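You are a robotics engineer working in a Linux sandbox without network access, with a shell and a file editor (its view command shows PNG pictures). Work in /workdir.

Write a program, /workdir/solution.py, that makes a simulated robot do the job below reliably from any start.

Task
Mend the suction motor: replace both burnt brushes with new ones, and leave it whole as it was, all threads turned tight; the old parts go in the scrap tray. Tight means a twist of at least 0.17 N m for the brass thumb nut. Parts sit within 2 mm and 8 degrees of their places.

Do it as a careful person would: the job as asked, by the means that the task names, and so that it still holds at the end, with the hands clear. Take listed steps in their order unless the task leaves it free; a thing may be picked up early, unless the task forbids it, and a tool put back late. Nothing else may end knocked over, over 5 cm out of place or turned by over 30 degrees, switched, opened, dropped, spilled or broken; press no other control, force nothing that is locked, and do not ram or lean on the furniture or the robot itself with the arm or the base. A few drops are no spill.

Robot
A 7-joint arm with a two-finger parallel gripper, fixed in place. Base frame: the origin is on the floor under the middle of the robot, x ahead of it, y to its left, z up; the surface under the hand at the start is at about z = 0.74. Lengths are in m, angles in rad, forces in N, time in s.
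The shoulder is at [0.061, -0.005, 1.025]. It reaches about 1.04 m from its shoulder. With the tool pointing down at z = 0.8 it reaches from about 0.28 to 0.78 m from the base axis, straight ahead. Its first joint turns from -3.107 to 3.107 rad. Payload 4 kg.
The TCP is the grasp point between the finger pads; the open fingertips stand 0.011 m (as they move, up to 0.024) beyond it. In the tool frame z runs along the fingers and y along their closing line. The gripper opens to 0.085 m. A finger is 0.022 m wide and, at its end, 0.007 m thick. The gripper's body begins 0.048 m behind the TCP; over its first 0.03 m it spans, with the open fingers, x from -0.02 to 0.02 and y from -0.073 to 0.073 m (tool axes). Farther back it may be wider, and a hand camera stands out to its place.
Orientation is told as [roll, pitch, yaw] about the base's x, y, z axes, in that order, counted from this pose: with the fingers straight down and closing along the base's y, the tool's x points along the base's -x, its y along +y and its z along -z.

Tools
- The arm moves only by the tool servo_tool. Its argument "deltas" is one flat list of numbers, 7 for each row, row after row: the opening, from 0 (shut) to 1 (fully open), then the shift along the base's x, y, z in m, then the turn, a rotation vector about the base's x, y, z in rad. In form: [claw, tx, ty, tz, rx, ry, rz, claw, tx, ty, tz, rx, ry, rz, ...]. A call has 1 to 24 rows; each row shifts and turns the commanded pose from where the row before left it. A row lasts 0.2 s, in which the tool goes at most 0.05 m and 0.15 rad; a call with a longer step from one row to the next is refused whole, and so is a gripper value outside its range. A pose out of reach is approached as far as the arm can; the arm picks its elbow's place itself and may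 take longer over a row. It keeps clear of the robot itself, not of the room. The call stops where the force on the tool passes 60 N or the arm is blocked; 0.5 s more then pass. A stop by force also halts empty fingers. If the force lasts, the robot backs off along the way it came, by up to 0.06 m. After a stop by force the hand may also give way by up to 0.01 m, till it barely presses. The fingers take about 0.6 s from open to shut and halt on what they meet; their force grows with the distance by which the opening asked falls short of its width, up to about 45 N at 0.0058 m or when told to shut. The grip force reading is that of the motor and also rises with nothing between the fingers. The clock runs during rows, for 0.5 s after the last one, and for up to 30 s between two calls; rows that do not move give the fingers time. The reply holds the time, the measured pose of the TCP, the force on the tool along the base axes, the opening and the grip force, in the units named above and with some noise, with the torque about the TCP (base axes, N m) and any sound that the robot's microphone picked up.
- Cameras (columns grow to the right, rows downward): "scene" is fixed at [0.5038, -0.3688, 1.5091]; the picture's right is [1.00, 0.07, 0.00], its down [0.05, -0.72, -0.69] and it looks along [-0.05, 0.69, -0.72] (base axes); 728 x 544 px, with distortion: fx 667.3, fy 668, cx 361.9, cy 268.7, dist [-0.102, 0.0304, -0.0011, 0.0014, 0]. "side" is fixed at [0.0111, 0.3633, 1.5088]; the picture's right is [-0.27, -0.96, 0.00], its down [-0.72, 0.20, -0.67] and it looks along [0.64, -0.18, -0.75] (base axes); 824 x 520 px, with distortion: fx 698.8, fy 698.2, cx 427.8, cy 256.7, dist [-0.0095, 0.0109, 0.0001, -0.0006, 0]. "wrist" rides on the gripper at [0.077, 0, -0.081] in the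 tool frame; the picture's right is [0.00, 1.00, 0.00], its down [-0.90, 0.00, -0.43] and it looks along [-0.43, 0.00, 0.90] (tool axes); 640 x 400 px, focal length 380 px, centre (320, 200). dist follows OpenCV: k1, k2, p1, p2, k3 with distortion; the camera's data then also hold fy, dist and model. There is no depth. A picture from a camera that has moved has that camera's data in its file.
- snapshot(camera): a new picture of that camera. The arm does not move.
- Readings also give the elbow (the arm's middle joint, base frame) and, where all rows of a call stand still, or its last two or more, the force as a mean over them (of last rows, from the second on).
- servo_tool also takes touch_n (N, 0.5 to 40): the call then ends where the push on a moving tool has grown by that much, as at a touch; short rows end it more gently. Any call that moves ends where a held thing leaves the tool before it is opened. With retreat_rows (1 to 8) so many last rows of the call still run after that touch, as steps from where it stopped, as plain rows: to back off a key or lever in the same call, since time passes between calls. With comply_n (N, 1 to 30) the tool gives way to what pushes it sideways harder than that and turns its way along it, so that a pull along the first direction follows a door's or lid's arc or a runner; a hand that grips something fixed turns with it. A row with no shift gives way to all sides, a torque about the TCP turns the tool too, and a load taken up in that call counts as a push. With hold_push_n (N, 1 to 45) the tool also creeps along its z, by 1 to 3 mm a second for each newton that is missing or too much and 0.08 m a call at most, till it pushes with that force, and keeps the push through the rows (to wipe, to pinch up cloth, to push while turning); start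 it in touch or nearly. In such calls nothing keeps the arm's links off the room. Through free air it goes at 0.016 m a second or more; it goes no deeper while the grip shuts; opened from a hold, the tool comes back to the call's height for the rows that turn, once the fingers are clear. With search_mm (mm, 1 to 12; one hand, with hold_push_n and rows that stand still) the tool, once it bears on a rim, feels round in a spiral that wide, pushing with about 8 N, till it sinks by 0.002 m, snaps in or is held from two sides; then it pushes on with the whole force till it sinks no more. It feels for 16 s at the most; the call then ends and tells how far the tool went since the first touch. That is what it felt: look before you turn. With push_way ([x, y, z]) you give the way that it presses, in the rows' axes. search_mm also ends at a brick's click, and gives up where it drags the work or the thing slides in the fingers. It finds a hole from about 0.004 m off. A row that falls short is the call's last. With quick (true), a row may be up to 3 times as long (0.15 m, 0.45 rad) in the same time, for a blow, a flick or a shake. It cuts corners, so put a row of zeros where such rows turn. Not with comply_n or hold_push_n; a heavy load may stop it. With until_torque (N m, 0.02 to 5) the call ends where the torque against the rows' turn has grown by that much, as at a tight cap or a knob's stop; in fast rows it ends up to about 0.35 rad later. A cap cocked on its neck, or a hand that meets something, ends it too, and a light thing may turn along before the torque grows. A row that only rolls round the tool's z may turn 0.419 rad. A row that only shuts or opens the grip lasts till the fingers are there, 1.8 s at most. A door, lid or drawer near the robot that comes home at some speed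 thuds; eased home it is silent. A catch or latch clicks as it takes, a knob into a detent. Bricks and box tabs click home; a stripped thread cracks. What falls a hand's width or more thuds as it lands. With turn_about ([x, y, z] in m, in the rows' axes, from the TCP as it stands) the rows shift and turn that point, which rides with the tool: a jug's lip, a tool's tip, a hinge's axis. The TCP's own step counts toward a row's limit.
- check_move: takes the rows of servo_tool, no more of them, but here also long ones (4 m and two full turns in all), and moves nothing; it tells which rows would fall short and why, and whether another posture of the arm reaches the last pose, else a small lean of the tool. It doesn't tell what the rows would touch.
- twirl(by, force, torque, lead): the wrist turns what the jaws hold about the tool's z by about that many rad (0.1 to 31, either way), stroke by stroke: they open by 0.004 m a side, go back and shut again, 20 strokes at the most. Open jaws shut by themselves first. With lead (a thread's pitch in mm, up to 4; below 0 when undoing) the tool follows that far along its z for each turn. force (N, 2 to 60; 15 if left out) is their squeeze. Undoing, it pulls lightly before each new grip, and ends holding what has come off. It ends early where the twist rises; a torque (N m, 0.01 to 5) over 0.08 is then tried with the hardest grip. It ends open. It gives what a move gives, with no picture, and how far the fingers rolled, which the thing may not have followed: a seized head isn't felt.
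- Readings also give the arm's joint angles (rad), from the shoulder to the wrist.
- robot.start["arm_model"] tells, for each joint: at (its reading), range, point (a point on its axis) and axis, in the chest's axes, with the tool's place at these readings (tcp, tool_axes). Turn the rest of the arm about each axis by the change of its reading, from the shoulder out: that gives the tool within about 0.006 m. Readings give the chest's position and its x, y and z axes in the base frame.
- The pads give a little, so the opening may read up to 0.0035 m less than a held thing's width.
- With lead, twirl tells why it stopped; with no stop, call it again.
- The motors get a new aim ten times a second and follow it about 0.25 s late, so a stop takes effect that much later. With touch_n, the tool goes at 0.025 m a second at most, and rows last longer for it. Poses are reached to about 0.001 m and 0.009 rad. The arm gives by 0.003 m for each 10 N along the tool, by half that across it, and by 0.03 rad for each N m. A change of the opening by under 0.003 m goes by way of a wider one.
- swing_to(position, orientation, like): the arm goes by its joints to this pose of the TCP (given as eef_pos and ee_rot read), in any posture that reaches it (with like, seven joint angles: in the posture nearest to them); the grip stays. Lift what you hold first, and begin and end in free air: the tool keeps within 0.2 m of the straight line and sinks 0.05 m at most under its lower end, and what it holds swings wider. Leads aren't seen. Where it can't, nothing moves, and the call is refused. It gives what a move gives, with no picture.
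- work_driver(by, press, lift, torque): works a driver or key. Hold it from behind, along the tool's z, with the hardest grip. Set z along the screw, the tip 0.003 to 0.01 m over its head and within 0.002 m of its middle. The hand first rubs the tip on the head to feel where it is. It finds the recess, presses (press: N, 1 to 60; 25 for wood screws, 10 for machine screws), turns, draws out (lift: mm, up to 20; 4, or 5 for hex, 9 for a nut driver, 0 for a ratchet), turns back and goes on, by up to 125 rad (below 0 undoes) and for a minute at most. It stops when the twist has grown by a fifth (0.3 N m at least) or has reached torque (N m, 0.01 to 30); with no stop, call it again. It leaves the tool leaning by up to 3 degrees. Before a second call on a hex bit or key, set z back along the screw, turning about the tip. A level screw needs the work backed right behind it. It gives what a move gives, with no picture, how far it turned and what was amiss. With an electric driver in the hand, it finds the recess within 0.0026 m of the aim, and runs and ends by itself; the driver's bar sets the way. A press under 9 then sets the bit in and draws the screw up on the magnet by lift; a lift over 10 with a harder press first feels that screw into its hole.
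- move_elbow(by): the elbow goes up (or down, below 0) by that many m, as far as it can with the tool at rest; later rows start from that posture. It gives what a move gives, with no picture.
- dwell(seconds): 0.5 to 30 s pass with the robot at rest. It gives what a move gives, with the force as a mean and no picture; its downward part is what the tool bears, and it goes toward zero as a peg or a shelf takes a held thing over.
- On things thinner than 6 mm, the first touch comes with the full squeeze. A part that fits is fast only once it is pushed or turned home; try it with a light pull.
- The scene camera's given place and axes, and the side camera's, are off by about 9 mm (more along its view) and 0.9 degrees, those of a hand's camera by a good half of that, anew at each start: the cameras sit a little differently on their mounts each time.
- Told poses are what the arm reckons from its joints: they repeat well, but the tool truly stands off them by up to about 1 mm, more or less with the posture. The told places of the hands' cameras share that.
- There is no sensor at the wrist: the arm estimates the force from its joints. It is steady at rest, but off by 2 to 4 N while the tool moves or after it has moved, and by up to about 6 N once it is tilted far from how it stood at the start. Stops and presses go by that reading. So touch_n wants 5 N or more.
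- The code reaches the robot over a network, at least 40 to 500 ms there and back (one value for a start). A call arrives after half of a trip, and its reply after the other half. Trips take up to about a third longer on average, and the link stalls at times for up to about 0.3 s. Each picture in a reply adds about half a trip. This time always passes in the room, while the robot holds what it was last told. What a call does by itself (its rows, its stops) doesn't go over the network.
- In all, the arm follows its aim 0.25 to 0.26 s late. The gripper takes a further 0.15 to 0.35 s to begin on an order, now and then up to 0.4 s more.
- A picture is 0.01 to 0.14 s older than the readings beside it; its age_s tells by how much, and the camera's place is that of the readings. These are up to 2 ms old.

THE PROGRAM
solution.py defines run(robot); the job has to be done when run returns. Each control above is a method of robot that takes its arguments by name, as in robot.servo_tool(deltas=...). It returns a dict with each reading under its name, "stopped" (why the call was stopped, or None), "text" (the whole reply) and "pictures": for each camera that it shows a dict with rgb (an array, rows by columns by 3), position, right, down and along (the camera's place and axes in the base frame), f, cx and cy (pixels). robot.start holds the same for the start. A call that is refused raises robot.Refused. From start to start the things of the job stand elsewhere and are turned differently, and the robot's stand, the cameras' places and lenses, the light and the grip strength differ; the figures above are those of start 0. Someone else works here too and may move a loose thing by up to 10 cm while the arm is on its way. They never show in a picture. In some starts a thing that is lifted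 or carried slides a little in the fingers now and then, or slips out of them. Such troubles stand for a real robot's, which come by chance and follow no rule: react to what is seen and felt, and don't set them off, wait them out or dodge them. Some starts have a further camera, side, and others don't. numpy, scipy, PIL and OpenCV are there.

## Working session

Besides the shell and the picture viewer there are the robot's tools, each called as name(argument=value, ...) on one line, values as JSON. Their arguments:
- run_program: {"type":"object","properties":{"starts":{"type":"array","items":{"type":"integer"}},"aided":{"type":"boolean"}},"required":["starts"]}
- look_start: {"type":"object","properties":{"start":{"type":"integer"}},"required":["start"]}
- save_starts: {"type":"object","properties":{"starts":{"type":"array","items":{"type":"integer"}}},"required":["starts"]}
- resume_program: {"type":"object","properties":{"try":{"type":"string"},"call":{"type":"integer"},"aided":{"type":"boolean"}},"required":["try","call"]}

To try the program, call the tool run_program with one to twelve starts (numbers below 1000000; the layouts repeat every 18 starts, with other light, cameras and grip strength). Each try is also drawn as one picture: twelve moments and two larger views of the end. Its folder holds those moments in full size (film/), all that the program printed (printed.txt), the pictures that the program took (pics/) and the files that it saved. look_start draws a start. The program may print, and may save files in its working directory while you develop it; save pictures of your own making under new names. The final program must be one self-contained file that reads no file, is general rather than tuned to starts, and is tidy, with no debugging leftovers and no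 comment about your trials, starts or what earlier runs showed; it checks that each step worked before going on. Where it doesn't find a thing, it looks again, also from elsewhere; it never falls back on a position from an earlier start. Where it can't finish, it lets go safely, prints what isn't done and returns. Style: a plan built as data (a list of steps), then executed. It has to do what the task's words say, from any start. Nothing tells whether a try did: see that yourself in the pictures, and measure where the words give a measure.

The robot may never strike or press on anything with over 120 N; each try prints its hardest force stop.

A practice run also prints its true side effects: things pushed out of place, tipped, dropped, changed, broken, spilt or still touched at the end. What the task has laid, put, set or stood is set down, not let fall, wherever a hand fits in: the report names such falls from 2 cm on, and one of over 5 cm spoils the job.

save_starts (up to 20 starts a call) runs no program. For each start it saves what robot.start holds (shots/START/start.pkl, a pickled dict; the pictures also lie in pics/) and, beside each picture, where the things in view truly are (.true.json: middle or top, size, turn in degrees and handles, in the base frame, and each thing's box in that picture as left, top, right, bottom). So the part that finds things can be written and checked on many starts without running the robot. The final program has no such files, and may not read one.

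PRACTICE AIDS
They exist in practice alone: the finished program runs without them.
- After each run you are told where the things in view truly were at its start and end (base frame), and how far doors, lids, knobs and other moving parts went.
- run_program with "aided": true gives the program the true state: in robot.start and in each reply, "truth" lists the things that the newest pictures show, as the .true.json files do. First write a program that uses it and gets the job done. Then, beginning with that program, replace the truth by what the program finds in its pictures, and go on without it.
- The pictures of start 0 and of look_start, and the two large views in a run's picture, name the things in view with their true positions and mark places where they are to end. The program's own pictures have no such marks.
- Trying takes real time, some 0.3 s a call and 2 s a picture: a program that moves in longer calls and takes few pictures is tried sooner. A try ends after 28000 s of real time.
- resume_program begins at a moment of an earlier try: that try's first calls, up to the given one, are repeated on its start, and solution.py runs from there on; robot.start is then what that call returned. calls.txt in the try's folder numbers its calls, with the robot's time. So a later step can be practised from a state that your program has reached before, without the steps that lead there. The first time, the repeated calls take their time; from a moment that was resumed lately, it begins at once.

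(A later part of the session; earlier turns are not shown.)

```bash
cd /workdir; cat src/c1_picture.py src/c2_fit.py src/c3_calibrate.py
```

```text
# ------------------------------------------------------------------------------- pictures

MAT_TINT = np.array([-0.47, -0.32])


class Picture:
    """A picture with its camera: pose has the axes right, down and along."""

    def __init__(self, data, tool=None, width=None):
        self.rgb = np.asarray(data["rgb"], np.float32)
        self.focal = np.array([data["f"], data.get("fy", data["f"])])
        self.centre = np.array([data["cx"], data["cy"]]) - 0.5
        self.distortion = data.get("dist")
        axes = np.column_stack([data["right"], data["down"], data["along"]])
        self.pose = shift(*data["position"]) @ turn(*Rotation.from_matrix(axes).as_rotvec())
        self.tool = tool
        self.fingers = [] if tool is None else finger_bodies(tool, width)

    def pixels(self, points, pose=None):
        """Where points of the base frame show. Those behind the camera land far outside."""
        local = carry_points(inv(self.pose if pose is None else pose), points)
        flat = local[..., :2] / np.maximum(local[..., 2:], 0.005)
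        if self.distortion is not None:
            k1, k2, p1, p2, k3 = self.distortion
            x, y = flat[..., 0], flat[..., 1]
            r2 = np.minimum(x * x + y * y, 1.0)
            gain = 1 + r2 * (k1 + r2 * (k2 + r2 * k3))
            flat = np.stack([x * gain + 2 * p1 * x * y + p2 * (r2 + 2 * x * x),
                             y * gain + 2 * p2 * x * y + p1 * (r2 + 2 * y * y)], -1)
        return flat * self.focal + self.centre

    def point_at(self, pixel, height):
        """The point at this height that a pixel of the hand camera shows."""
        ray = self.pose[:3, :3] @ np.r_[(pixel - self.centre) / self.focal, 1.0]
        return self.pose[:3, 3] + ray * (height - self.pose[2, 3]) / ray[2]

    def inside(self, pixels, margin=0):
        size = np.array(self.rgb.shape[1::-1])
        return np.all((pixels >= margin) & (pixels <= size - 1 - margin), -1)

    def within(self, mask, points):
        """For each point, whether it shows in the picture where the mask is set."""
        pixels = self.pixels(points)
        seen = self.inside(pixels)
        index = np.rint(pixels * seen[..., None]).astype(int)
        return mask[index[..., 1], index[..., 0]] & seen

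    def shows(self, colour, points):
        return self.within(self.colours[colour], points)

    def paint(self, canvas, prism, pose, corner=0):
        outline = cv2.convexHull(((self.pixels(carry_points(pose, prism.corners)) - corner) * 16).astype(np.int32))
        cv2.fillConvexPoly(canvas, outline, 1, shift=4)

    def mask_of(self, bodies, margin=3):
        """The pixels that these bodies take up."""
        canvas = np.zeros(self.rgb.shape[:2], np.uint8)
        for prisms, pose in bodies:
            for prism in prisms:
                if carry_points(inv(self.pose) @ pose, prism.middle)[2] > 0:
                    self.paint(canvas, prism, pose)
        return cv2.dilate(canvas, np.ones((2 * margin + 1,) * 2)) > 0

    @cached_property
    def colours(self):
        """A mask for each colour of the job. The bench's green mat sets the white balance."""
        smooth = cv2.GaussianBlur(self.rgb, (0, 0), 0.7) + 6
        tint = np.log(smooth[..., [0, 2]] / smooth[..., 1:2])
        green = (tint[..., 0] < -0.25) & (tint[..., 1] < -0.12) & (smooth[..., 1] > 45)
        light = smooth.max(-1) / 140
        if green.mean() > 0.03:
            tint -= np.clip(np.median(tint[green], 0) - MAT_TINT, -0.2, 0.2)
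            light *= 140 / np.median(smooth[green][:, 1])
        red, blue = tint[..., 0], tint[..., 1]
        masks = {
            "mat": (red < -0.2) & (blue < -0.1) & (blue > -0.6) & (light > 0.2),
            "wood": (red > 0.05) & (red < 0.5) & (blue < -0.17) & (blue > -0.75) & (light > 0.5),
            "brass": (red < 0.65) & (red - blue > 0.6) | (abs(red) < 0.5) & (blue < -0.6),
            "yellow": (red > -0.08) & (red < 0.45) & (blue < -0.6) & (light > 0.5),
            "blue": (blue > 0.05) & (blue - red > 0.35),
            "red": (red > 0.35) & (blue > -0.3),
            "pale": (abs(red) < 0.2) & (abs(blue) < 0.2) & (light > 0.5),
        }
        masks["dark"] = (light < 0.65) & (red > -0.2) & ~masks["blue"] & (blue > -0.6)
        glare = smooth[..., :2].min(-1) > 246
        masks["brass"] |= glare & (smooth[..., 2] < 250)
        masks["pale"] |= glare & (smooth[..., 2] > 235)
        return masks


def square(half_x, half_y, z, count=7):
    side = np.linspace(-1, 1, count)
    points = np.vstack([grid(side, [-1, 1], [0]), grid([-1, 1], side[1:-1], [0])])
    return points * [half_x, half_y, 0] + [0, 0, z]


# Patterns for the big things: (weight, colour, points in the thing's frame).
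MOTOR_PATTERN = [
    (2.0, "wood", square(0.069, 0.074, 0.009) + [0, 0.005, 0]),
    (1.0, "mat", square(0.084, 0.089, 0.005) + [0, 0.005, 0]),
    (-1.0, "wood", grid([-0.02, 0.02], [-0.02, 0.02], [0.02, 0.05])),
    (-1.0, "mat", grid([-0.02, 0.02], [-0.02, 0.02], [0.02, 0.06])),
    (0.5, "pale", grid([-0.012, 0.012], [-0.012, 0.012], [0.137])),
    (0.3, "pale", grid([0.04, 0.05, 0.06], [0.05, 0.06], [0.035])),
    (0.7, "yellow", grid([-0.005, 0.005], [-0.051, -0.041, 0.041, 0.051], [0.14])),
]
TRAY_PATTERN = [
    (1.0, "yellow", square(0.051, 0.046, 0.027)),
    (0.5, "yellow", square(0.03, 0.025, 0.02, 3)),
    (-1.0, "yellow", square(0.061, 0.056, 0.028)),
    (0.5, "mat", square(0.07, 0.065, 0.014)),
]
LEAFLET_PATTERN = [
    (1.0, "pale", carry_points(turn(x=-LEAFLET_LEAN), grid(span(0.16, 0.02), [0], [0.003, 0.013]))),
    (1.0, "mat", grid(span(0.16, 0.02), [-0.012, -0.003], [0])),
]


def match_pattern(pattern, pictures, places, yaws):
    """The level pose at which the pictures agree best with the pattern, and how well, up to 1."""
    scores = np.zeros((len(yaws), len(places)))
    for (row, yaw), (weight, colour, points) in product(enumerate(yaws), pattern):
        spread = places[:, None] + carry_points(turn(z=yaw), points)
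        scores[row] += weight * np.mean([p.shows(colour, spread).mean(1) for p in pictures], 0)
    rows, columns = np.nonzero(scores > scores.max() - 0.03)
    best = np.c_[places[columns], 0.05 * yaws[rows]]
    middle = norm(best - np.median(best, 0), axis=1).argmin()
    return level(places[columns[middle]], yaws[rows[middle]]), scores.max() / sum(max(w, 0) for w, _, _ in pattern)


def match_near(pattern, pictures, pose, distance, angle, steps=8, turns=6):
    places = pose[:3, 3] + grid(span(distance, distance / steps), span(distance, distance / steps), [0])
    return match_pattern(pattern, pictures, places, yaw_of(pose) + span(angle, angle / turns))


def spot_motor(pictures, shoulder):
    """Roughly where the motor stands, or None."""
    places = grid(shoulder[0] + span(0.8, 0.016), shoulder[1] + span(0.8, 0.016), [BENCH_Z])
    places = places[abs(norm(places[:, :2] - shoulder[:2], axis=1) - 0.53) < 0.27]
    rim = places[:, None] + MOTOR_PATTERN[0][2]
    guesses = []
    for picture in pictures:
        likely = places[picture.shows("wood", rim).mean(1) > 0.12]
        if len(likely):
            pose, _ = match_pattern(MOTOR_PATTERN, [picture], likely, np.arange(24) * np.pi / 12)
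            guesses.append(match_near(MOTOR_PATTERN, [picture], pose, 0.016, 0.2, 5))
    pose, score = max(guesses, key=lambda guess: guess[1], default=(None, 0))
    return pose if score > 0.5 else None


# --------------------------------------------------------------------------- edge fitting
# A body is a pair (list of prisms, pose).
# A view is (picture, camera pose, bodies to fit, other bodies that may hide them).

def hidden(points, eye, bodies):
    covered = np.zeros(len(points), bool)
    for prisms, pose in bodies:
        local, local_eye = carry_points(inv(pose), points), carry_points(inv(pose), eye)
        for prism in prisms:
            covered |= prism.hides(local, local_eye)
    return covered


def visible_edges(view, body):
    picture, camera, bodies, others = view
    prisms, pose = body
    eye = carry_points(inv(pose), camera[:3, 3])
    edges = np.vstack([prism.edges(eye, 3 * norm(eye - prism.middle) / picture.focal[0])
                       for prism in prisms if prism.traced])
    points = carry_points(pose, edges[:, :3])
    return edges[picture.inside(picture.pixels(points, camera), 5)
                 & ~hidden(points, camera[:3, 3], bodies + others)]


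def nearest_edges(picture, pixels, normals, spread):
    """How far along each normal the picture has an edge, and how much to trust it."""
    steps = np.arange(-np.ceil(2.5 * spread) - 2, np.ceil(2.5 * spread) + 2.1, 0.5)
    tangents = normals[:, ::-1] * [1, -1]
    line = pixels[:, None] + steps[:, None] * normals[:, None]
    profile = np.mean([cv2.remap(picture.rgb, (line + k * tangents[:, None]).astype(np.float32), None,
                                 cv2.INTER_CUBIC, borderMode=cv2.BORDER_REPLICATE)
                       for k in (-2, -1, 0, 1, 2)], 0)
    slope = norm(profile[:, 2:] - profile[:, :-2], axis=2)
    left, peak, right = slope[:, :-2], slope[:, 1:-1], slope[:, 2:]
    is_peak = (peak > left) & (peak >= right)
    offsets = steps[2:-2] + 0.25 * (right - left) / np.where(is_peak, 2 * peak - left - right, np.inf)
    contrast = peak / (5 + 0.12 * profile[:, 2:-2].mean(2))
    trust = is_peak * contrast ** 2 / (1 + contrast ** 2) * np.exp(-0.5 * (offsets / spread) ** 2)
    total = trust.sum(1) + 1e-9
    return (trust * offsets).sum(1) / total, np.minimum(total, 1)


def fit_edges(views_of, prior, spreads=(3, 2, 1.5, 1, 0.8, 0.8)):
    """Finds the numbers x for which the bodies of views_of(x) lie on the pictures' edges.

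    prior holds the expected size of each number, and spreads the search distances in pixels.
    Also returns, for each body of each view, the share of its edges that were found.
    """
    prior = np.array(prior, float)
    x = np.zeros(len(prior))
    for stage, spread in enumerate(spreads):
        views = views_of(x * prior)
        if stage % 3 == 0:
            edges = [[visible_edges(view, body) for body in view[2]] for view in views]
        varied = [views_of((x + 0.01 * unit) * prior) for unit in np.eye(len(x))]
        matrix, vector, support = np.eye(len(x)), -x, []
        for v, (picture, camera, bodies, _) in enumerate(views):
            support.append([0.0] * len(bodies))
            for b, (_, pose) in enumerate(bodies):
                points, ways = edges[v][b][:, :3], edges[v][b][:, 3:]
                if len(points) < 6:
                    continue
                pixels = picture.pixels(carry_points(pose, points), camera)
                ahead = picture.pixels(carry_points(pose, points + 0.001 * ways), camera) - pixels
                normals = ahead[:, ::-1] * [1, -1] / (norm(ahead, axis=1, keepdims=True) + 1e-9)
                offsets, trust = nearest_edges(picture, pixels, normals, spread)
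                moved = np.array([picture.pixels(carry_points(other[v][2][b][1], points), other[v][1])
                                  for other in varied])
                jacobian = ((moved - pixels) * normals).sum(2) / 0.01
                weighted = jacobian * trust / (1.5 * spread) ** 2
                matrix, vector = matrix + weighted @ jacobian.T, vector + weighted @ offsets
                support[v][b] = np.mean(trust > 0.3)
        x = x + np.linalg.solve(matrix, vector)
    return x * prior, support


def pivoted(pose, change, height):
    """The pose nudged about the point at this height on its axis."""
    return nudged(pose @ shift(z=height), change) @ shift(z=-height)


def fit_stack(picture, pose, stack, prior, spreads):
    """Fits bodies that are fixed to each other, as one. Returns the pose and the edges' support."""
    def views_of(x):
        moved = pivoted(pose, x, 0.1)
        return [(picture, picture.pose, [(prisms, moved @ seat) for prisms, seat in stack], picture.fingers)]
    change, support = fit_edges(views_of, prior, spreads)
    return pivoted(pose, change, 0.1), np.mean(support)


def calibrate(pictures, motor, stack):
    """Finds the hand camera's true mount and the motor's pose from pictures taken all round it.

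    Each picture is fitted alone, which gives a first mount; then all are fitted together.
    Returns the mount, the motor's pose and the edges' support.
    """
    marks = grid([-0.05, 0.05], [-0.05, 0.05], [0.03, 0.13])
    seen = []
    for picture in pictures:
        picture.pose = picture.tool @ CAMERA_MOUNT
        guess, _ = match_near(MOTOR_PATTERN, [picture], motor, 0.03, 0.1, 10)
        pose, _ = max((fit_stack(picture, guess @ shift(z=rise), stack, [0.005] * 3 + [0.012, 0.012, 0.04],
                                 (6, 5, 4, 3, 2, 1.5, 1, 1)) for rise in (-0.006, 0, 0.006)),
                      key=lambda fit: fit[1])
        seen.append(carry_points(inv(picture.pose) @ pose, marks))

    def misses(x):
        camera, places = nudged(CAMERA_MOUNT, x[:6]), carry_points(motor @ level(x[6:9], x[9]), marks)
        gaps = [carry_points(p.tool @ camera, points) - places for p, points in zip(pictures, seen)]
        return np.r_[np.ravel(gaps) / 0.001, x[:6] / 0.01, x[8] / 0.0005]
    first = least_squares(misses, np.zeros(10), loss="soft_l1").x
    mount, motor = nudged(CAMERA_MOUNT, first[:6]), motor @ level(first[6:9], first[9])

    def views_of(x):
        views, stands = [], motor @ level(x[6:9], x[9])
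        for picture, slack in zip(pictures, x[10:].reshape(-1, 6)):
            views.append((picture, nudged(picture.tool, slack) @ nudged(mount, x[:6]),
                          [(prisms, stands @ seat) for prisms, seat in stack], picture.fingers))
        return views
    prior = [0.003] * 3 + [0.01] * 3 + [0.003, 0.003, 0.0001, 0.02] + ([0.0003] * 3 + [0.001] * 3) * len(pictures)
    x, support = fit_edges(views_of, prior, (4, 3, 2, 1.5, 1, 0.8, 0.8))
    return nudged(mount, x[:6]), motor @ level(x[6:9], x[9]), np.mean(support)


def measure_motor(picture, board, motor, stack, others):
    """The motor's pose as this picture shows it, and its edges' support. It has play in its cradle."""
    def moved(pose, x):
        return pivoted(motor, x[:6], 0.11) @ inv(motor) @ pose

    def views_of(x):
        bodies = [(prisms, moved(motor @ seat, x)) for prisms, seat in stack]
        return [(picture, picture.pose, bodies + [(BOARD, moved(board @ level((*x[6:8], 0), x[8]), x))], others)]
    x, support = fit_edges(views_of, [0.002, 0.002, 0.0007, 0.002, 0.002, 0.02, 0.001, 0.001, 0.02],
                           (4, 3, 2, 1.5, 1, 0.8))
    height = carry_points(moved(motor, x), 0.11 * UP)
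    return level(height - 0.11 * UP, yaw_of(moved(motor, x))), support[0][0]
```

```bash
cd /workdir; cat src/c4_parts.py src/d_arm.py
```

```text
# -------------------------------------------------------------------------- finding parts

def render(picture, kind, pose):
    """The part's prisms, numbered from 1, in a window of the picture; and that window."""
    pixels = picture.pixels(carry_points(pose, kind.corners))
    size = np.array(picture.rgb.shape[1::-1])
    low = np.clip(pixels.min(0) - 6, 0, size - 1).astype(int)
    high = np.clip(pixels.max(0) + 7, low + 1, size).astype(int)
    labels = np.zeros((high - low)[::-1], np.uint8)
    eye = carry_points(inv(pose), picture.pose[:3, 3])
    for index, prism in enumerate(kind.prisms):
        shape = np.zeros_like(labels)
        picture.paint(shape, prism, pose, low)
        covers = np.array([True] + [other.behind(prism, eye) for other in kind.prisms[:index]])
        labels[(shape > 0) & covers[labels]] = index + 1
    return labels, np.s_[low[1]:high[1], low[0]:high[0]]


def likeness(picture, kind, pose, ignored):
    """How well the picture's colours agree with the part at this pose, up to 1."""
    labels, window = render(picture, kind, pose)
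    counted = ~ignored[window]
    agree = sum((picture.colours[prism.colour][window] & counted & (labels == number)).sum()
                for number, prism in enumerate(kind.prisms, 1) if prism.colour)
    around = (cv2.dilate(labels, np.ones((11, 11))) > 0) & (labels == 0)
    stray = (picture.colours[kind.colour][window] & counted & around).sum()
    return (agree - stray) / max((counted & (labels > 0)).sum(), 0.6 * (labels > 0).sum(), 100)


def blobs(picture, kind, ignored):
    """The middles of the patches on the mat that have the part's colour and about its size."""
    mask = (picture.colours[kind.colour] & ~ignored).astype(np.uint8)
    _, labels, stats, middles = cv2.connectedComponentsWithStats(
        cv2.morphologyEx(mask, cv2.MORPH_CLOSE, np.ones((9, 9))))
    for number in np.flatnonzero(stats[1:, cv2.CC_STAT_AREA] > 40) + 1:
        point = picture.point_at(middles[number], BENCH_Z + kind.middle[2])
        reach = kind.radius * picture.focal[0] / carry_points(inv(picture.pose), point)[2]
        around = point + square(kind.radius + 0.012, kind.radius + 0.012, 0)
        on_mat = picture.shows("mat", around).sum() > 0.55 * picture.within(~ignored, around).sum()
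        if on_mat and stats[number, cv2.CC_STAT_AREA] > 0.2 * reach ** 2 and stats[number, 2:4].max() < 4.5 * reach:
            yield np.argwhere((labels == number) & (mask > 0)).mean(0)[::-1]


def laid_over(picture, kind, attitude, pixel, floor):
    """The pose in which the part lies on the floor with its main colour centred on the pixel."""
    pose = kind.resting(attitude @ shift(*-kind.middle), floor)
    height = carry_points(pose, kind.middle)[2]
    target = picture.point_at(pixel, height)
    pose = shift(*target[:2]) @ pose
    labels, (rows, columns) = render(picture, kind, pose)
    main = np.argwhere(np.array([False] + [prism.colour == kind.colour for prism in kind.prisms])[labels])
    drawn = main.mean(0)[::-1] + [columns.start, rows.start] if len(main) else pixel
    return shift(*target - picture.point_at(drawn, height)) @ pose


def jiggled(picture, kind, pose, ignored):
    """The pose, shifted and turned on its floor for as long as the colours agree better."""
    score = likeness(picture, kind, pose, ignored)
    for _ in range(6):
        middle = carry_points(pose, kind.middle)
        near = [turned_about(pose, middle, angle * UP) for angle in (-0.05, 0.05)]
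        near += [shift(*0.0012 * step) @ pose for step in (ALONG, -ALONG, ACROSS, -ACROSS)]
        scores = [likeness(picture, kind, other, ignored) for other in near]
        if max(scores) <= score:
            break
        score, pose = max(scores), near[np.argmax(scores)]
    return pose


def fit_part(picture, kind, pose, axes, prior, others):
    """Fits a part by shifts and turns along these axes. Returns its pose and its edges' support."""
    frame = shift(*carry_points(pose, kind.pinch) - axes[:3, 3]) @ axes
    local = inv(frame) @ pose
    change, support = fit_edges(
        lambda x: [(picture, picture.pose, [(kind.prisms, nudged(frame, x) @ local)], others)], prior)
    return nudged(frame, change) @ local, support[0][0]


def credit(picture, kind, pose, support, ignored):
    """How far to believe a fit, up to 1."""
    shown = picture.within(~ignored, carry_points(pose, np.vstack([prism.skin for prism in kind.prisms]))).mean()
    return (0.6 * likeness(picture, kind, pose, ignored) + 0.35 * support + 0.05 * (pose[2, 2] > 0.9)
            - 0.5 * max(0.85 - shown, 0))


def find_loose(picture, kind, others, ignored):
    """The poses of the parts of this kind that lie in view, each with a score up to 1."""
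    found = []
    for pixel in blobs(picture, kind, ignored):
        guesses = []
        for rest in kind.rests:
            looks_round = kind.spins == ROUND and abs(rest[2, 2]) > 0.99
            poses = [laid_over(picture, kind, turn(z=yaw) @ rest, pixel, BENCH_Z)
                     for yaw in np.arange(1 if looks_round else 24) * np.pi / 12]
            scores = [likeness(picture, kind, pose, ignored) for pose in poses]
            best = int(np.argmax(scores))
            guesses += [(scores[best], poses[index]) for index in {best, (best + 12) % len(poses)}]
        least = max(max(score for score, _ in guesses) - 0.2, 0.2)
        fits = [fit_part(picture, kind, jiggled(picture, kind, pose, ignored), shift(),
                         [0.003, 0.003, 0, 0, 0, 0.15], others)
                for score, pose in guesses if score > least]
        scored = [(credit(picture, kind, pose, support, ignored), pose) for pose, support in fits]
        found += sorted(scored, key=lambda item: item[0])[-1:]
    return found


def measure_held(picture, kind, expected):
    """The pose of the held part in the tool's frame, and a score up to 1.

    From one picture, a part that has slid down looks much like one that sits farther back. So
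    either is believed only where it explains the picture clearly better.
    """
    ignored = picture.mask_of(picture.fingers, 0)
    guesses = [(picture.tool @ shift(x=off), 0.0015, 0.0004, 10 * abs(off)) for off in span(0.004, 0.002)]
    guesses += [(shift(z=-slide) @ picture.tool, 0.0007, 0.002, 0.05) for slide in np.arange(1, 6) * 0.002]
    scored = []
    for frame, across, down, doubt in guesses:
        pose, support = fit_part(picture, kind, frame @ expected, picture.tool,
                                 [across, 0.001, down, 0.005, 0.01, 0.005], picture.fingers)
        score = 0.4 * likeness(picture, kind, pose, ignored) + 0.6 * support - doubt
        scored.append((inv(picture.tool) @ pose, score))
    return max(scored, key=lambda item: item[1])

# ------------------------------------------------------------------------------------ arm

FULL_OPENING, SPARE_OPENING = 0.085, 0.009
ROW_SHIFT, ROW_CARRY, ROW_TURN, ROW_ROLL, MOST_ROWS = 0.045, 0.02, 0.14, 0.41, 24
NEAREST_WRIST = 0.26


class Arm:
    """Moves the tool between absolute poses and keeps the latest readings."""

    def __init__(self, robot):
        self.robot = robot
        self.read(robot.start)
        model = robot.start["arm_model"]
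        joints = np.array(model["point"])
        self.shoulder = robot.start["chest position"] + np.array([*joints[0, :2], joints[1, 2]])
        self.upper_arm, self.forearm = norm(joints[3] - joints[1]), norm(joints[5] - joints[3])
        self.most_bend = model["range"][5][1] - 0.07
        self.hand_length = norm(joints[5] - model["tcp"])
        self.opening, self.gripping = min(self.width, FULL_OPENING), False
        self.aim, self.aim_weight = self.pose.copy(), 1

    def read(self, reply):
        self.reply = reply
        attitude = Rotation.from_euler("xyz", reply["ee_rot"]).as_rotvec()
        self.pose = shift(*reply["eef_pos"]) @ turn(*attitude) @ FINGERS_DOWN
        self.width = reply["grip_width"]
        return reply

    def bearing(self, point):
        return np.arctan2(point[1] - self.shoulder[1], point[0] - self.shoulder[0])

    def wrist_angle(self, pose):
        """About what the last joint reads at this pose with the elbow up."""
        return wrap(yaw_of(pose @ FINGERS_DOWN) - self.bearing(pose[:3, 3]) - np.pi)

    @property
    def wound(self):
        """The present wrist angle, which can be over half a turn."""
        joint = self.reply["joint angles"][6]
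        return joint + wrap(self.wrist_angle(self.aim) - joint)

    def pointing_down(self, point, wrist_angle):
        return level(point, self.bearing(point) + np.pi + wrist_angle) @ FINGERS_DOWN

    def strain(self, pose):
        """About how far the hand has to lean toward the robot (below 0: away) to reach the pose."""
        wrist = pose[:3, 3] - self.hand_length * pose[:3, 2] - self.shoulder
        out = norm(wrist[:2])
        if out < NEAREST_WRIST:
            return (out - NEAREST_WRIST) / self.hand_length
        reach = min(norm(wrist), self.upper_arm + self.forearm - 0.005)
        slope = np.arctan2(wrist[2], out) - np.arccos(
            (self.forearm ** 2 + reach ** 2 - self.upper_arm ** 2) / (2 * self.forearm * reach))
        bend = np.arccos(np.r_[np.cos(slope) * wrist[:2] / out, np.sin(slope)] @ pose[:3, 2])
        return max((norm(wrist) - reach) / self.hand_length, 0.4 * (bend - self.most_bend), 0)

    def within_reach(self, pose):
        """The pose, leaning about the fingertips as far as it takes to reach it."""
        tips = carry_points(pose, [0, 0, TIP_DEPTH])
        bearing = self.bearing(tips)
        axis = np.array([np.sin(bearing), -np.cos(bearing), 0.0])
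        for _ in range(12):
            strain = self.strain(pose)
            if abs(strain) < 0.0003:
                break
            pose = turned_about(pose, tips, axis * strain)
        return pose

    def unfold(self, pose):
        """Swings to the pose with the elbow up."""
        pose = self.within_reach(pose)
        like = [self.bearing(pose[:3, 3]), 0.5, 0.0, 1.3, 0.0, 1.3, self.wrist_angle(pose)]
        attitude = Rotation.from_matrix((pose @ FINGERS_DOWN)[:3, :3]).as_euler("xyz")
        self.read(self.robot.swing_to(position=pose[:3, 3].tolist(), orientation=attitude.tolist(),
                                      like=[float(q) for q in like]))
        self.forget_aim()

    def forget_aim(self):
        self.aim, self.aim_weight = self.pose.copy(), 1

    def way_to(self, goal, step):
        """Poses on a straight line to the goal, turning the way that the last joint allows."""
        here, there = self.aim @ FINGERS_DOWN, self.within_reach(goal) @ FINGERS_DOWN
        yaw = (self.wrist_angle(goal) - self.wound
               + wrap(self.bearing(there[:3, 3]) - self.bearing(here[:3, 3])))
        short = wrap(yaw_of(there) - yaw_of(here))
        yaw = short if abs(short) < 0.2 else yaw + wrap(short - yaw)
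        lean = lean_of(there) - lean_of(here)
        way = there[:3, 3] - here[:3, 3]
        count = int(max(norm(way) / step, np.hypot(yaw, 1.2 * norm(lean)) / ROW_TURN)) + 1
        while True:
            poses = [self.within_reach(shift(*here[:3, 3] + s * way) @ turn(*lean_of(here) + s * lean)
                                       @ turn(z=yaw_of(here) + s * yaw) @ FINGERS_DOWN)
                     for s in np.arange(1, count + 1) / count]
            if all(norm(rotvec_of(b @ inv(a))) < ROW_TURN + 0.005
                   and norm(b[:3, 3] - a[:3, 3]) < ROW_SHIFT + 0.004
                   for a, b in zip([self.aim] + poses, poses)):
                return poses
            count += 1

    def follow(self, poses, **options):
        """Runs through the poses, a row each. Returns why it stopped early, or None."""
        for first in range(0, len(poses), MOST_ROWS):
            rows = []
            for pose in poses[first:first + MOST_ROWS]:
                step = np.round(pose[:3, 3] - self.aim[:3, 3], 4)
                twist = np.round(rotvec_of(pose @ inv(self.aim)), 3)
                self.aim = shift(*step) @ turned_about(self.aim, self.aim[:3, 3], twist)
                rows += [self.opening / FULL_OPENING, *step, *twist]
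            reply = self.read(self.robot.servo_tool(deltas=[float(x) for x in rows], **options))
            stopped = reply["stopped"] or ("out of reach" if "out of reach" in reply["text"] else None)
            if stopped:
                self.forget_aim()
            if self.gripping and self.width < self.opening + 0.004:
                raise Dropped("the part slipped out of the fingers")
            if stopped:
                return stopped
        return None

    def move(self, goal, step=ROW_SHIFT):
        """Goes through free air, and learns from where it ends what the motors aim at."""
        for settled in (False, True, False):
            way = self.way_to(goal, min(step, ROW_CARRY) if self.gripping else step)
            stopped = self.follow(way + way[-1:])
            if stopped and "left the tool" not in stopped:
                raise Trouble(f"the arm was stopped on its way: {stopped}")
            miss = inv(self.aim) @ self.pose
            if not stopped and is_small(miss, 0.002, 0.02):
                self.aim_weight = min(self.aim_weight + 1, 5)
                self.aim = nudged(self.aim, np.r_[miss[:3, 3], rotvec_of(miss)] / self.aim_weight)
                return
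            if settled:
                self.forget_aim()

    def feel(self, goal, newtons, step=0.002):
        """Goes slowly toward the goal. Tells whether it got there with nothing resisting."""
        stopped = self.follow(self.way_to(goal, step), touch_n=newtons)
        return not stopped and norm(self.aim[:3, 3] - self.pose[:3, 3]) < 0.003

    def press_down(self, height, newtons):
        """Goes straight down till it presses with this force, which is expected by this height."""
        self.feel(shift(z=height - 0.009 - self.aim[2, 3]) @ self.aim, newtons)

    def feel_round(self):
        """Presses lightly and feels round in a spiral till the held part sinks in."""
        self.follow([self.aim] * 2, hold_push_n=7, search_mm=3)
        self.forget_aim()

    def roll(self, angle, advance=0.0, step=ROW_ROLL):
        """Turns about the tool's axis, clockwise from above, and advances along it."""
        count = int(abs(angle) / step) + 1
        stopped = self.follow([self.aim @ shift(z=advance * s) @ turn(z=angle * s)
                               for s in np.arange(1, count + 1) / count])
        if stopped:
            raise Trouble(f"the wrist was stopped: {stopped}")

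    def open(self, opening):
        self.gripping = False
        if abs(opening - self.opening) > 1e-4:
            self.opening = min(opening, FULL_OPENING)
            self.follow([self.aim])

    def shut(self, width, squeeze=FULL_OPENING):
        """Shuts the fingers on something that should have this width."""
        self.open(max(width - squeeze, 0))
        if abs(self.width - width) > 0.003:
            self.open(width + SPARE_OPENING)
            raise Trouble("the fingers did not shut on the part")
        self.gripping = True

    def twirl(self, **options):
        self.read(self.robot.twirl(**options))
        self.opening, self.gripping = self.width, False
        self.forget_aim()
        return self.reply["stopped"] or ""
```

```bash
cd /workdir; cat src/e_bench.py src/f_grasp.py src/g_eyes.py
```

```text
# ---------------------------------------------------------------------------------- bench

CELL = 0.006
PLENTY_OF_ROOM = 0.012


@dataclass(eq=False)
class Part:
    kind: Kind
    seat: np.ndarray         # in the motor's frame
    place: str = "motor"     # or "bench", "hand", "tray"
    pose: np.ndarray = None  # in the base frame; in the tool's frame while it is in the hand


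class Bench:
    """What is known of where things are."""

    def __init__(self, motor):
        self.board = self.motor = motor
        self.leaflet = self.tray = None
        self.parts = {"fan": Part(FAN, shift(z=0.131)), "bracket": Part(BRACKET, shift(z=0.111))}
        for number, side in ((1, turn()), (2, turn(z=np.pi))):
            self.parts[f"nut {number}"] = Part(NUT, side @ shift(y=-0.046, z=0.116))
            self.parts[f"burnt brush {number}"] = Part(OLD_BRUSH, side @ shift(x=0.0333, z=0.094))
            self.parts[f"new brush {number}"] = Part(NEW_BRUSH, side @ shift(x=0.0333, z=0.094), "bench")
        side = span(0.42, CELL)
        self.cells = (motor[:3, 3] + grid(side, side, [0])).reshape(len(side), len(side), 3)
        self.bare = np.zeros(self.cells.shape[:2], bool)

    def at(self, place, but=None):
        return [part for part in self.parts.values() if part.place == place and part is not but]

    def stack(self, but=None):
        """The motor and what is fitted to it, in its own frame."""
        return [(MOTOR, shift())] + [(part.kind.prisms, part.seat) for part in self.at("motor", but)]

    def fixtures(self, but=None):
        bodies = [(BOARD, self.board)] + [(prisms, self.motor @ seat) for prisms, seat in self.stack(but)]
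        if self.leaflet is not None:
            bodies.append((LEAFLET, self.leaflet @ turn(x=-LEAFLET_LEAN)))
        if self.tray is not None:
            bodies.append((TRAY, self.tray))
        return bodies

    def loose(self, but=None):
        return [(part.kind.prisms, part.pose) for part in self.at("bench", but) if part.pose is not None]

    def hand_in(self, picture):
        return picture.fingers + [(part.kind.prisms, picture.tool @ part.pose) for part in self.at("hand")]

    def clearance(self, tool, opening, but=None):
        """How near the hand comes to anything, up to PLENTY_OF_ROOM."""
        hand = np.vstack([carry_points(pose, prism.skin)
                          for prisms, pose in [(PALM, tool)] + finger_bodies(tool, opening) for prism in prisms])
        nearest = min(carry_points(tool, prism.corners)[:, 2].min() for prism in PALM) - BENCH_Z
        for prisms, pose in self.fixtures(but) + self.loose(but):
            points = carry_points(inv(pose), hand)
            corners = np.vstack([prism.corners for prism in prisms])
            points = points[np.all((points > corners.min(0) - PLENTY_OF_ROOM)
                                   & (points < corners.max(0) + PLENTY_OF_ROOM), 1)]
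            nearest = min(nearest, *(prism.distance(points).min(initial=PLENTY_OF_ROOM) for prism in prisms))
        return nearest

    def overhangs(self, tool):
        """Whether the hand comes low over anything but bare mat, or leans far out over the rest."""
        points = carry_points(tool, np.vstack([prism.corners for prism in PALM]))
        low = points[points[:, 2] < BENCH_Z + 0.055]
        rows, columns = np.clip(np.rint((low - self.cells[0, 0])[:, :2] / CELL), 0, len(self.bare) - 1).T
        wrist, tips = norm((carry_points(tool, [-0.3 * UP, 0 * UP]) - self.motor[:3, 3])[:, :2], axis=1)
        return not self.bare[rows.astype(int), columns.astype(int)].all() or wrist > max(0.4, tips + 0.07)

    def note_bare_mat(self, picture):
        in_view = picture.within(~picture.mask_of(self.fixtures() + self.hand_in(picture), 8), self.cells)
        self.bare[in_view] = picture.shows("mat", self.cells[in_view])

    def free_spots(self, kind, shoulder):
        """Places with room for a part and the fingers, the handiest first."""
        _, labels, stats, _ = cv2.connectedComponentsWithStats(self.bare.astype(np.uint8), connectivity=4)
        from_motor = norm(self.cells - self.motor[:3, 3], axis=2)
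        mat = np.isin(labels, labels[self.bare & (from_motor < 0.13)])
        room = cv2.distanceTransform(mat.astype(np.uint8), cv2.DIST_L2, 5) * CELL - kind.radius
        from_arm = abs(norm(self.cells[..., :2] - shoulder[:2], axis=2) - 0.5)
        cost = from_motor + 8 * np.maximum(0.033 - room, 0) + 3 * np.maximum(from_arm - 0.14, 0)
        cost[(room < 0.012) | (from_arm > 0.2)] = np.inf
        while np.isfinite(cost.min()):
            spot = self.cells[np.unravel_index(cost.argmin(), cost.shape)]
            cost[norm(self.cells - spot, axis=2) < 0.015] = np.inf
            yield spot


# --------------------------------------------------------------------------------- grasps

WRIST_LIMIT = 2.75
PITCH_RANGE = np.radians([-40, 52])
PITCHES = np.radians([0, -12, 12, -25, 25, -37, 37, 50])
LEANS = np.radians([0, -6, 6, -12, 12])


def is_upright(pose):
    return pose[2, 2] > 0.98


def pitched(yaw, pitch, lean=0.0):
    return turn(z=yaw) @ turn(x=lean) @ turn(y=pitch) @ FINGERS_DOWN


def laying_pitch(kind, held):
    """The hand's pitch at which the held part can rest most nearly upright, and the tilt left."""
    pitches = np.linspace(*PITCH_RANGE, 185)
    rests = np.array([pose[2, :3] for rest in kind.rests for pose in kind.spun(rest)])
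    ups = np.c_[np.sin(pitches), 0 * pitches, -np.cos(pitches)] @ held[:3, :3]
    misses = np.arccos(np.clip(ups @ rests.T, -1, 1))
    tilts = np.arccos(np.clip(rests[:, 2], -1, 1)) + misses + 20 * np.maximum(misses - 0.21, 0)
    return pitches[tilts.min(1).argmin()], tilts.min()


def seating_pose(arm, motor, part, held):
    """The tool's pose at which the part, held like this, is in its seat."""
    seat = motor @ part.seat
    tools = [pose @ inv(held) for pose in part.kind.spun(seat)]
    in_line = [tool for tool in tools if abs(tool[:3, 1] @ motor[:3, 1]) > 0.96] or tools
    tool = arm.within_reach(min(in_line, key=lambda tool: abs(arm.wrist_angle(tool))))
    return shift(*(seat - tool @ held)[:3, 3]) @ tool


def fit_to_seat(arm, motor, part, held):
    """Whether the part can be put in its seat the way it is held."""
    kind, tool = part.kind, seating_pose(arm, motor, part, held)
    off = carry_points(held, kind.pinch) - carry_points(inv(kind.grip), kind.pinch)
    return (held[2, 2] < -np.cos(0.1) and abs(off[0]) < 0.004 and -0.003 < off[2] < 0.0045
            and abs(tool[:3, 1] @ motor[:3, 1]) > 0.96 and abs(arm.wrist_angle(tool)) < WRIST_LIMIT)


def grasps_on(arm, kind, pose, leans=LEANS):
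    """All the tool's poses, each with the width gripped, that could take a part off the bench."""
    pinch = carry_points(pose, kind.pinch)
    floor = carry_points(pose, kind.corners)[:, 2].min()
    lowest = floor + (kind.tip_height if is_upright(pose) else 0.003)
    for (line, width), half, pitch, lean in product(kind.holds, (-np.pi / 2, np.pi / 2), PITCHES, leans):
        line = pose[:3, :3] @ line
        if abs(line[2]) < 0.2:
            tool = arm.within_reach(shift(*pinch) @ pitched(np.arctan2(line[1], line[0]) + half, pitch, lean)
                                    @ shift(z=0.006 - TIP_DEPTH))
            tips = carry_points(tool, TIP_CORNERS)[:, 2].min() - abs(tool[2, 1]) * width / 2
            tool = shift(z=max(lowest - tips, 0)) @ tool
            if abs(arm.wrist_angle(tool)) < WRIST_LIMIT and abs(tool[:3, 1] @ line) > np.cos(0.23):
                yield tool, width


def choose_grasp(arm, bench, part, failed):
    """The plainest grasp that has room, if possible one with which the part can go straight in."""
    options = []
    for tool, width in grasps_on(arm, part.kind, part.pose):
        held = part.kind.squeezed(inv(tool) @ part.pose)
        spin = yaw_of(inv(bench.motor @ part.seat) @ seating_pose(arm, bench.motor, part, held) @ held)
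        cost = (2 * laying_pitch(part.kind, held)[1] + norm(lean_of(tool @ FINGERS_DOWN)) + 2 * abs(tool[2, 1])
                + 0.6 * (not fit_to_seat(arm, bench.motor, part, held))
                + 0.4 * (abs(spin) > 0.1 and not part.kind.thread)
                + 0.05 * abs(arm.wrist_angle(tool)) + 0.08 * norm(rotvec_of(tool @ inv(arm.pose)))
                - 10 * width * (not is_upright(part.pose))
                + sum(norm((tool - other)[:3] * [1, 1, 1, 20]) < 0.2 for other in failed))
        options.append((cost, tool, width))
    best = (np.inf, None, None)
    for cost, tool, width in sorted(options, key=lambda option: option[0]):
        if cost >= best[0]:
            break
        room = bench.clearance(tool, width + SPARE_OPENING, part)
        eye = (tool @ CAMERA_MOUNT)[:3, 3] + 0.04 * UP
        cost += 150 * max(0.009 - room, 0) + 3 * bench.overhangs(tool)
        cost += 2 * hidden(carry_points(part.pose, part.kind.corners), eye, bench.fixtures()).mean()
        if room > 0.002 and cost < best[0]:
            best = (cost, tool, width)
    if best[1] is None:
        raise Trouble("there is no room for the hand round the part")
    return best[1:]


def has_room(bench, tool, width):
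    return not bench.overhangs(tool) and bench.clearance(tool, width + SPARE_OPENING) > 0.01


def parkings(arm, bench, part):
    """The tool's poses that set the held part down on a free spot, as upright as it can be."""
    kind, pitch = part.kind, laying_pitch(part.kind, part.pose)[0]
    wrists = sorted(span(2.5, 0.5), key=lambda angle: abs(angle - np.clip(arm.wound, -1.8, 1.8)))
    for spot, wrist in product(bench.free_spots(kind, arm.shoulder), wrists):
        tool = pitched(arm.bearing(spot) + np.pi + wrist, pitch)
        lowest = min(carry_points(tool @ part.pose, kind.corners)[:, 2].min(),
                     carry_points(tool, TIP_CORNERS)[:, 2].min() - 0.001)
        tool = shift(*spot - [*carry_points(tool @ part.pose, kind.middle)[:2], lowest]) @ tool
        if arm.strain(tool) == 0 and has_room(bench, tool, arm.width):
            yield tool


def choose_parking(arm, bench, part):
    """Where to set the held part down: if it is not upright yet, where a new grasp can right it."""
    options = []
    for tool in islice(parkings(arm, bench, part), 150):
        options.append(tool)
        pose = tool @ part.pose
        tilt = norm(lean_of(pose))
        if tilt < 1 or any(laying_pitch(part.kind, inv(grasp) @ pose)[1] < 0.5 * tilt + 0.1
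                           and has_room(bench, grasp, width)
                           for grasp, width in grasps_on(arm, part.kind, pose, [0])):
            return tool
    if not options:
        raise Trouble("there is no free spot on the bench")
    return options[0]

# -------------------------------------------------------------------------------- looking

TRAVEL_Z = BENCH_Z + 0.22
LIKELY, SURE = 0.5, 0.66


class Looker:
    """Carries the hand camera about and keeps what is known of the bench up to date."""

    def __init__(self, robot):
        self.robot, self.arm = robot, Arm(robot)
        self.bench = self.mount = None

    def rise(self, height=TRAVEL_Z):
        if self.arm.aim[2, 3] < height - 0.005:
            self.arm.move(shift(z=height - self.arm.aim[2, 3]) @ self.arm.aim)

    def go_over(self, tool):
        """Goes to above this pose, high enough to clear the motor."""
        self.rise()
        self.arm.move(shift(z=max(TRAVEL_Z - tool[2, 3], 0)) @ tool)

    def hover(self, tool, height):
        miss = inv(self.arm.within_reach(shift(z=self.arm.aim[2, 3] - tool[2, 3]) @ tool)) @ self.arm.aim
        if not is_small(miss, 0.008, 0.1):
            self.go_over(tool)
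        self.arm.move(shift(z=height) @ tool)

    def snapshot(self, camera):
        return self.robot.snapshot(camera=camera)["pictures"][camera]

    def look(self):
        picture = Picture(self.snapshot("wrist"), self.arm.pose, self.arm.width)
        if self.mount is not None:
            picture.pose = picture.tool @ self.mount
            self.bench.note_bare_mat(picture)
        return picture

    def look_round(self, near):
        """Pictures from above one place after another, beginning nearest to this point."""
        places = self.bench.motor[:3, 3] + grid(span(0.3, 0.15), span(0.3, 0.15), [0])
        places = places[abs(norm(places[:, :2] - self.arm.shoulder[:2], axis=1) - 0.55) < 0.22]
        for place in sorted(places, key=lambda place: norm(place - near)):
            self.go_over(self.arm.pointing_down(place + 0.3 * UP, 0))
            yield self.look()

    def spot_board(self):
        """Where the board is, from the fixed cameras or else from a sweep of the hand camera."""
        arm = self.arm
        fixed = [name for name in self.robot.start["pictures"] if name != "wrist"]
        yield spot_motor([Picture(self.snapshot(name)) for name in fixed], arm.shoulder)
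        for bearing in (0, 0.6, -0.6, 1.2, -1.2):
            place = arm.shoulder + [0.5 * np.cos(bearing), 0.5 * np.sin(bearing), 0.1]
            arm.unfold(arm.pointing_down(place, 0))
            yield spot_motor([self.look()], arm.shoulder)

    def survey(self):
        """Finds the motor, the leaflet and the tray, and calibrates the hand camera on the motor."""
        arm, self.mount = self.arm, None
        for rough in self.spot_board():
            if rough is not None:
                arm.unfold(arm.pointing_down(rough[:3, 3] + 0.31 * UP, 0) @ shift(x=0.02))
                pictures = [self.look()]
                motor, _ = match_near(MOTOR_PATTERN, pictures, rough, 0.05, np.pi, turns=24)
                motor, score = match_near(MOTOR_PATTERN, pictures, motor, 0.008, 0.12)
                if score > 0.65:
                    break
        else:
            raise Trouble("the motor is not to be seen")
        for half, height, back in ((0, 0.3, 0.04), (0, 0.2, 0.005), (np.pi, 0.2, 0.005), (np.pi, 0.3, 0.04)):
            tool = motor @ turn(z=half) @ shift(z=height) @ FINGERS_DOWN
            wrist = np.clip(arm.wrist_angle(tool), -WRIST_LIMIT, WRIST_LIMIT)
            arm.move(arm.pointing_down(tool[:3, 3], wrist) @ shift(x=back))
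            pictures.append(self.look())
        mount, motor, support = calibrate(pictures, motor, Bench(motor).stack() + [(BOARD, shift())])
        if support < 0.5:
            raise Trouble("the motor does not look as it should")
        self.mount, self.bench = mount, Bench(motor)
        for picture in pictures:
            picture.pose = picture.tool @ mount
        behind = carry_points(motor, grid([0], np.arange(0.09, 0.35, 0.002), [0]))
        self.bench.leaflet, _ = match_pattern(LEAFLET_PATTERN, pictures, behind, yaw_of(motor) + span(0.2, 0.01))
        self.find_tray(pictures)
        for picture in pictures:
            self.bench.note_bare_mat(picture)

    def find_tray(self, pictures):
        """Finds the tray in these pictures, or else by looking round."""
        bench = self.bench
        places = bench.cells[::2, ::2].reshape(-1, 3)
        near = bench.motor if bench.tray is None else bench.tray
        for picture in chain(pictures, self.look_round(near[:3, 3])):
            likely = places[picture.shows("yellow", places[:, None] + TRAY_PATTERN[1][2]).mean(1) > 0.4]
            if len(likely):
                tray, _ = match_pattern(TRAY_PATTERN, [picture], likely, np.arange(18) * np.pi / 18)
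                tray, score = match_near(TRAY_PATTERN, [picture], tray, 0.01, 0.15)
                if score > 0.75:
                    bench.tray = tray
                    return
        raise Trouble("the scrap tray is not to be seen")

    def see_motor(self, picture):
        bench = self.bench
        motor, support = measure_motor(picture, bench.board, bench.motor, bench.stack(), bench.hand_in(picture))
        if support < 0.3:
            raise Trouble("the motor is not where it was")
        bench.motor = shift(z=BENCH_Z - motor[2, 3]) @ motor
        return motor

    def see_held(self, part, picture):
        if part.kind is not OLD_BRUSH:
            part.pose, _ = measure_held(picture, part.kind, part.pose)

    def see_loose(self, part, picture):
        """Looks for the part on the bench in this picture. Returns how sure the find is, up to 1."""
        bench, kind = self.bench, part.kind
        others = bench.fixtures() + picture.fingers
        taken = [carry_points(other.pose, other.kind.middle) for other in bench.at("bench", part)
                 if other.pose is not None and other.kind is kind]
        found = [(score, pose) for score, pose in find_loose(picture, kind, others, picture.mask_of(others, 1))
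                 if score > LIKELY and all(norm(carry_points(pose, kind.middle) - at) > 0.012 for at in taken)]
        if not found:
            return 0.0
        near = picture.tool if part.pose is None else part.pose
        score, pose = max(found, key=lambda item: item[0] - 3 * norm((item[1] - near)[:2, 3]))
        part.pose = kind.spun_like(pose, near) if is_upright(pose) and is_upright(near) else pose
        return score

    def find(self, part):
        """Finds a part that lies on the bench: where it was last seen, or else anywhere."""
        near = self.bench.motor[:3, 3] if part.pose is None else part.pose[:3, 3]
        wrist = np.clip(self.arm.wrist_angle(self.arm.aim), -1.6, 1.6)
        self.go_over(self.arm.pointing_down([*near[:2], TRAVEL_Z + 0.08 * (part.pose is None)], wrist))
        for picture in chain([self.look()], self.look_round(near)):
            score = self.see_loose(part, picture)
            if LIKELY < score < SURE:
                away = part.pose[:3, 3] - self.bench.motor[:3, 3]
                tool = level(part.pose[:3, 3], np.arctan2(-away[1], -away[0])) @ FINGERS_DOWN
                self.go_over(self.arm.pointing_down(tool[:3, 3], np.clip(self.arm.wrist_angle(tool), -2, 2)))
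                score = self.see_loose(part, self.look())
            if score >= SURE:
                return
        raise Trouble("the part is not to be seen")

    def is_seated(self, part, picture):
        """Whether the picture shows the part in its seat."""
        motor = self.see_motor(picture)
        seat, others = motor @ part.seat, picture.fingers + self.bench.fixtures(part)
        prior = [0.001, 0.001, 0, 0, 0, 0.02 * (part.kind.spins != ROUND)]
        pose, support = max((fit_part(picture, part.kind, seat @ shift(x=off), motor, prior, others)
                             for off in span(0.002, 0.002)), key=lambda fit: fit[1])
        return support > 0.5 and is_small(inv(seat) @ pose, 0.002, np.radians(8))
```

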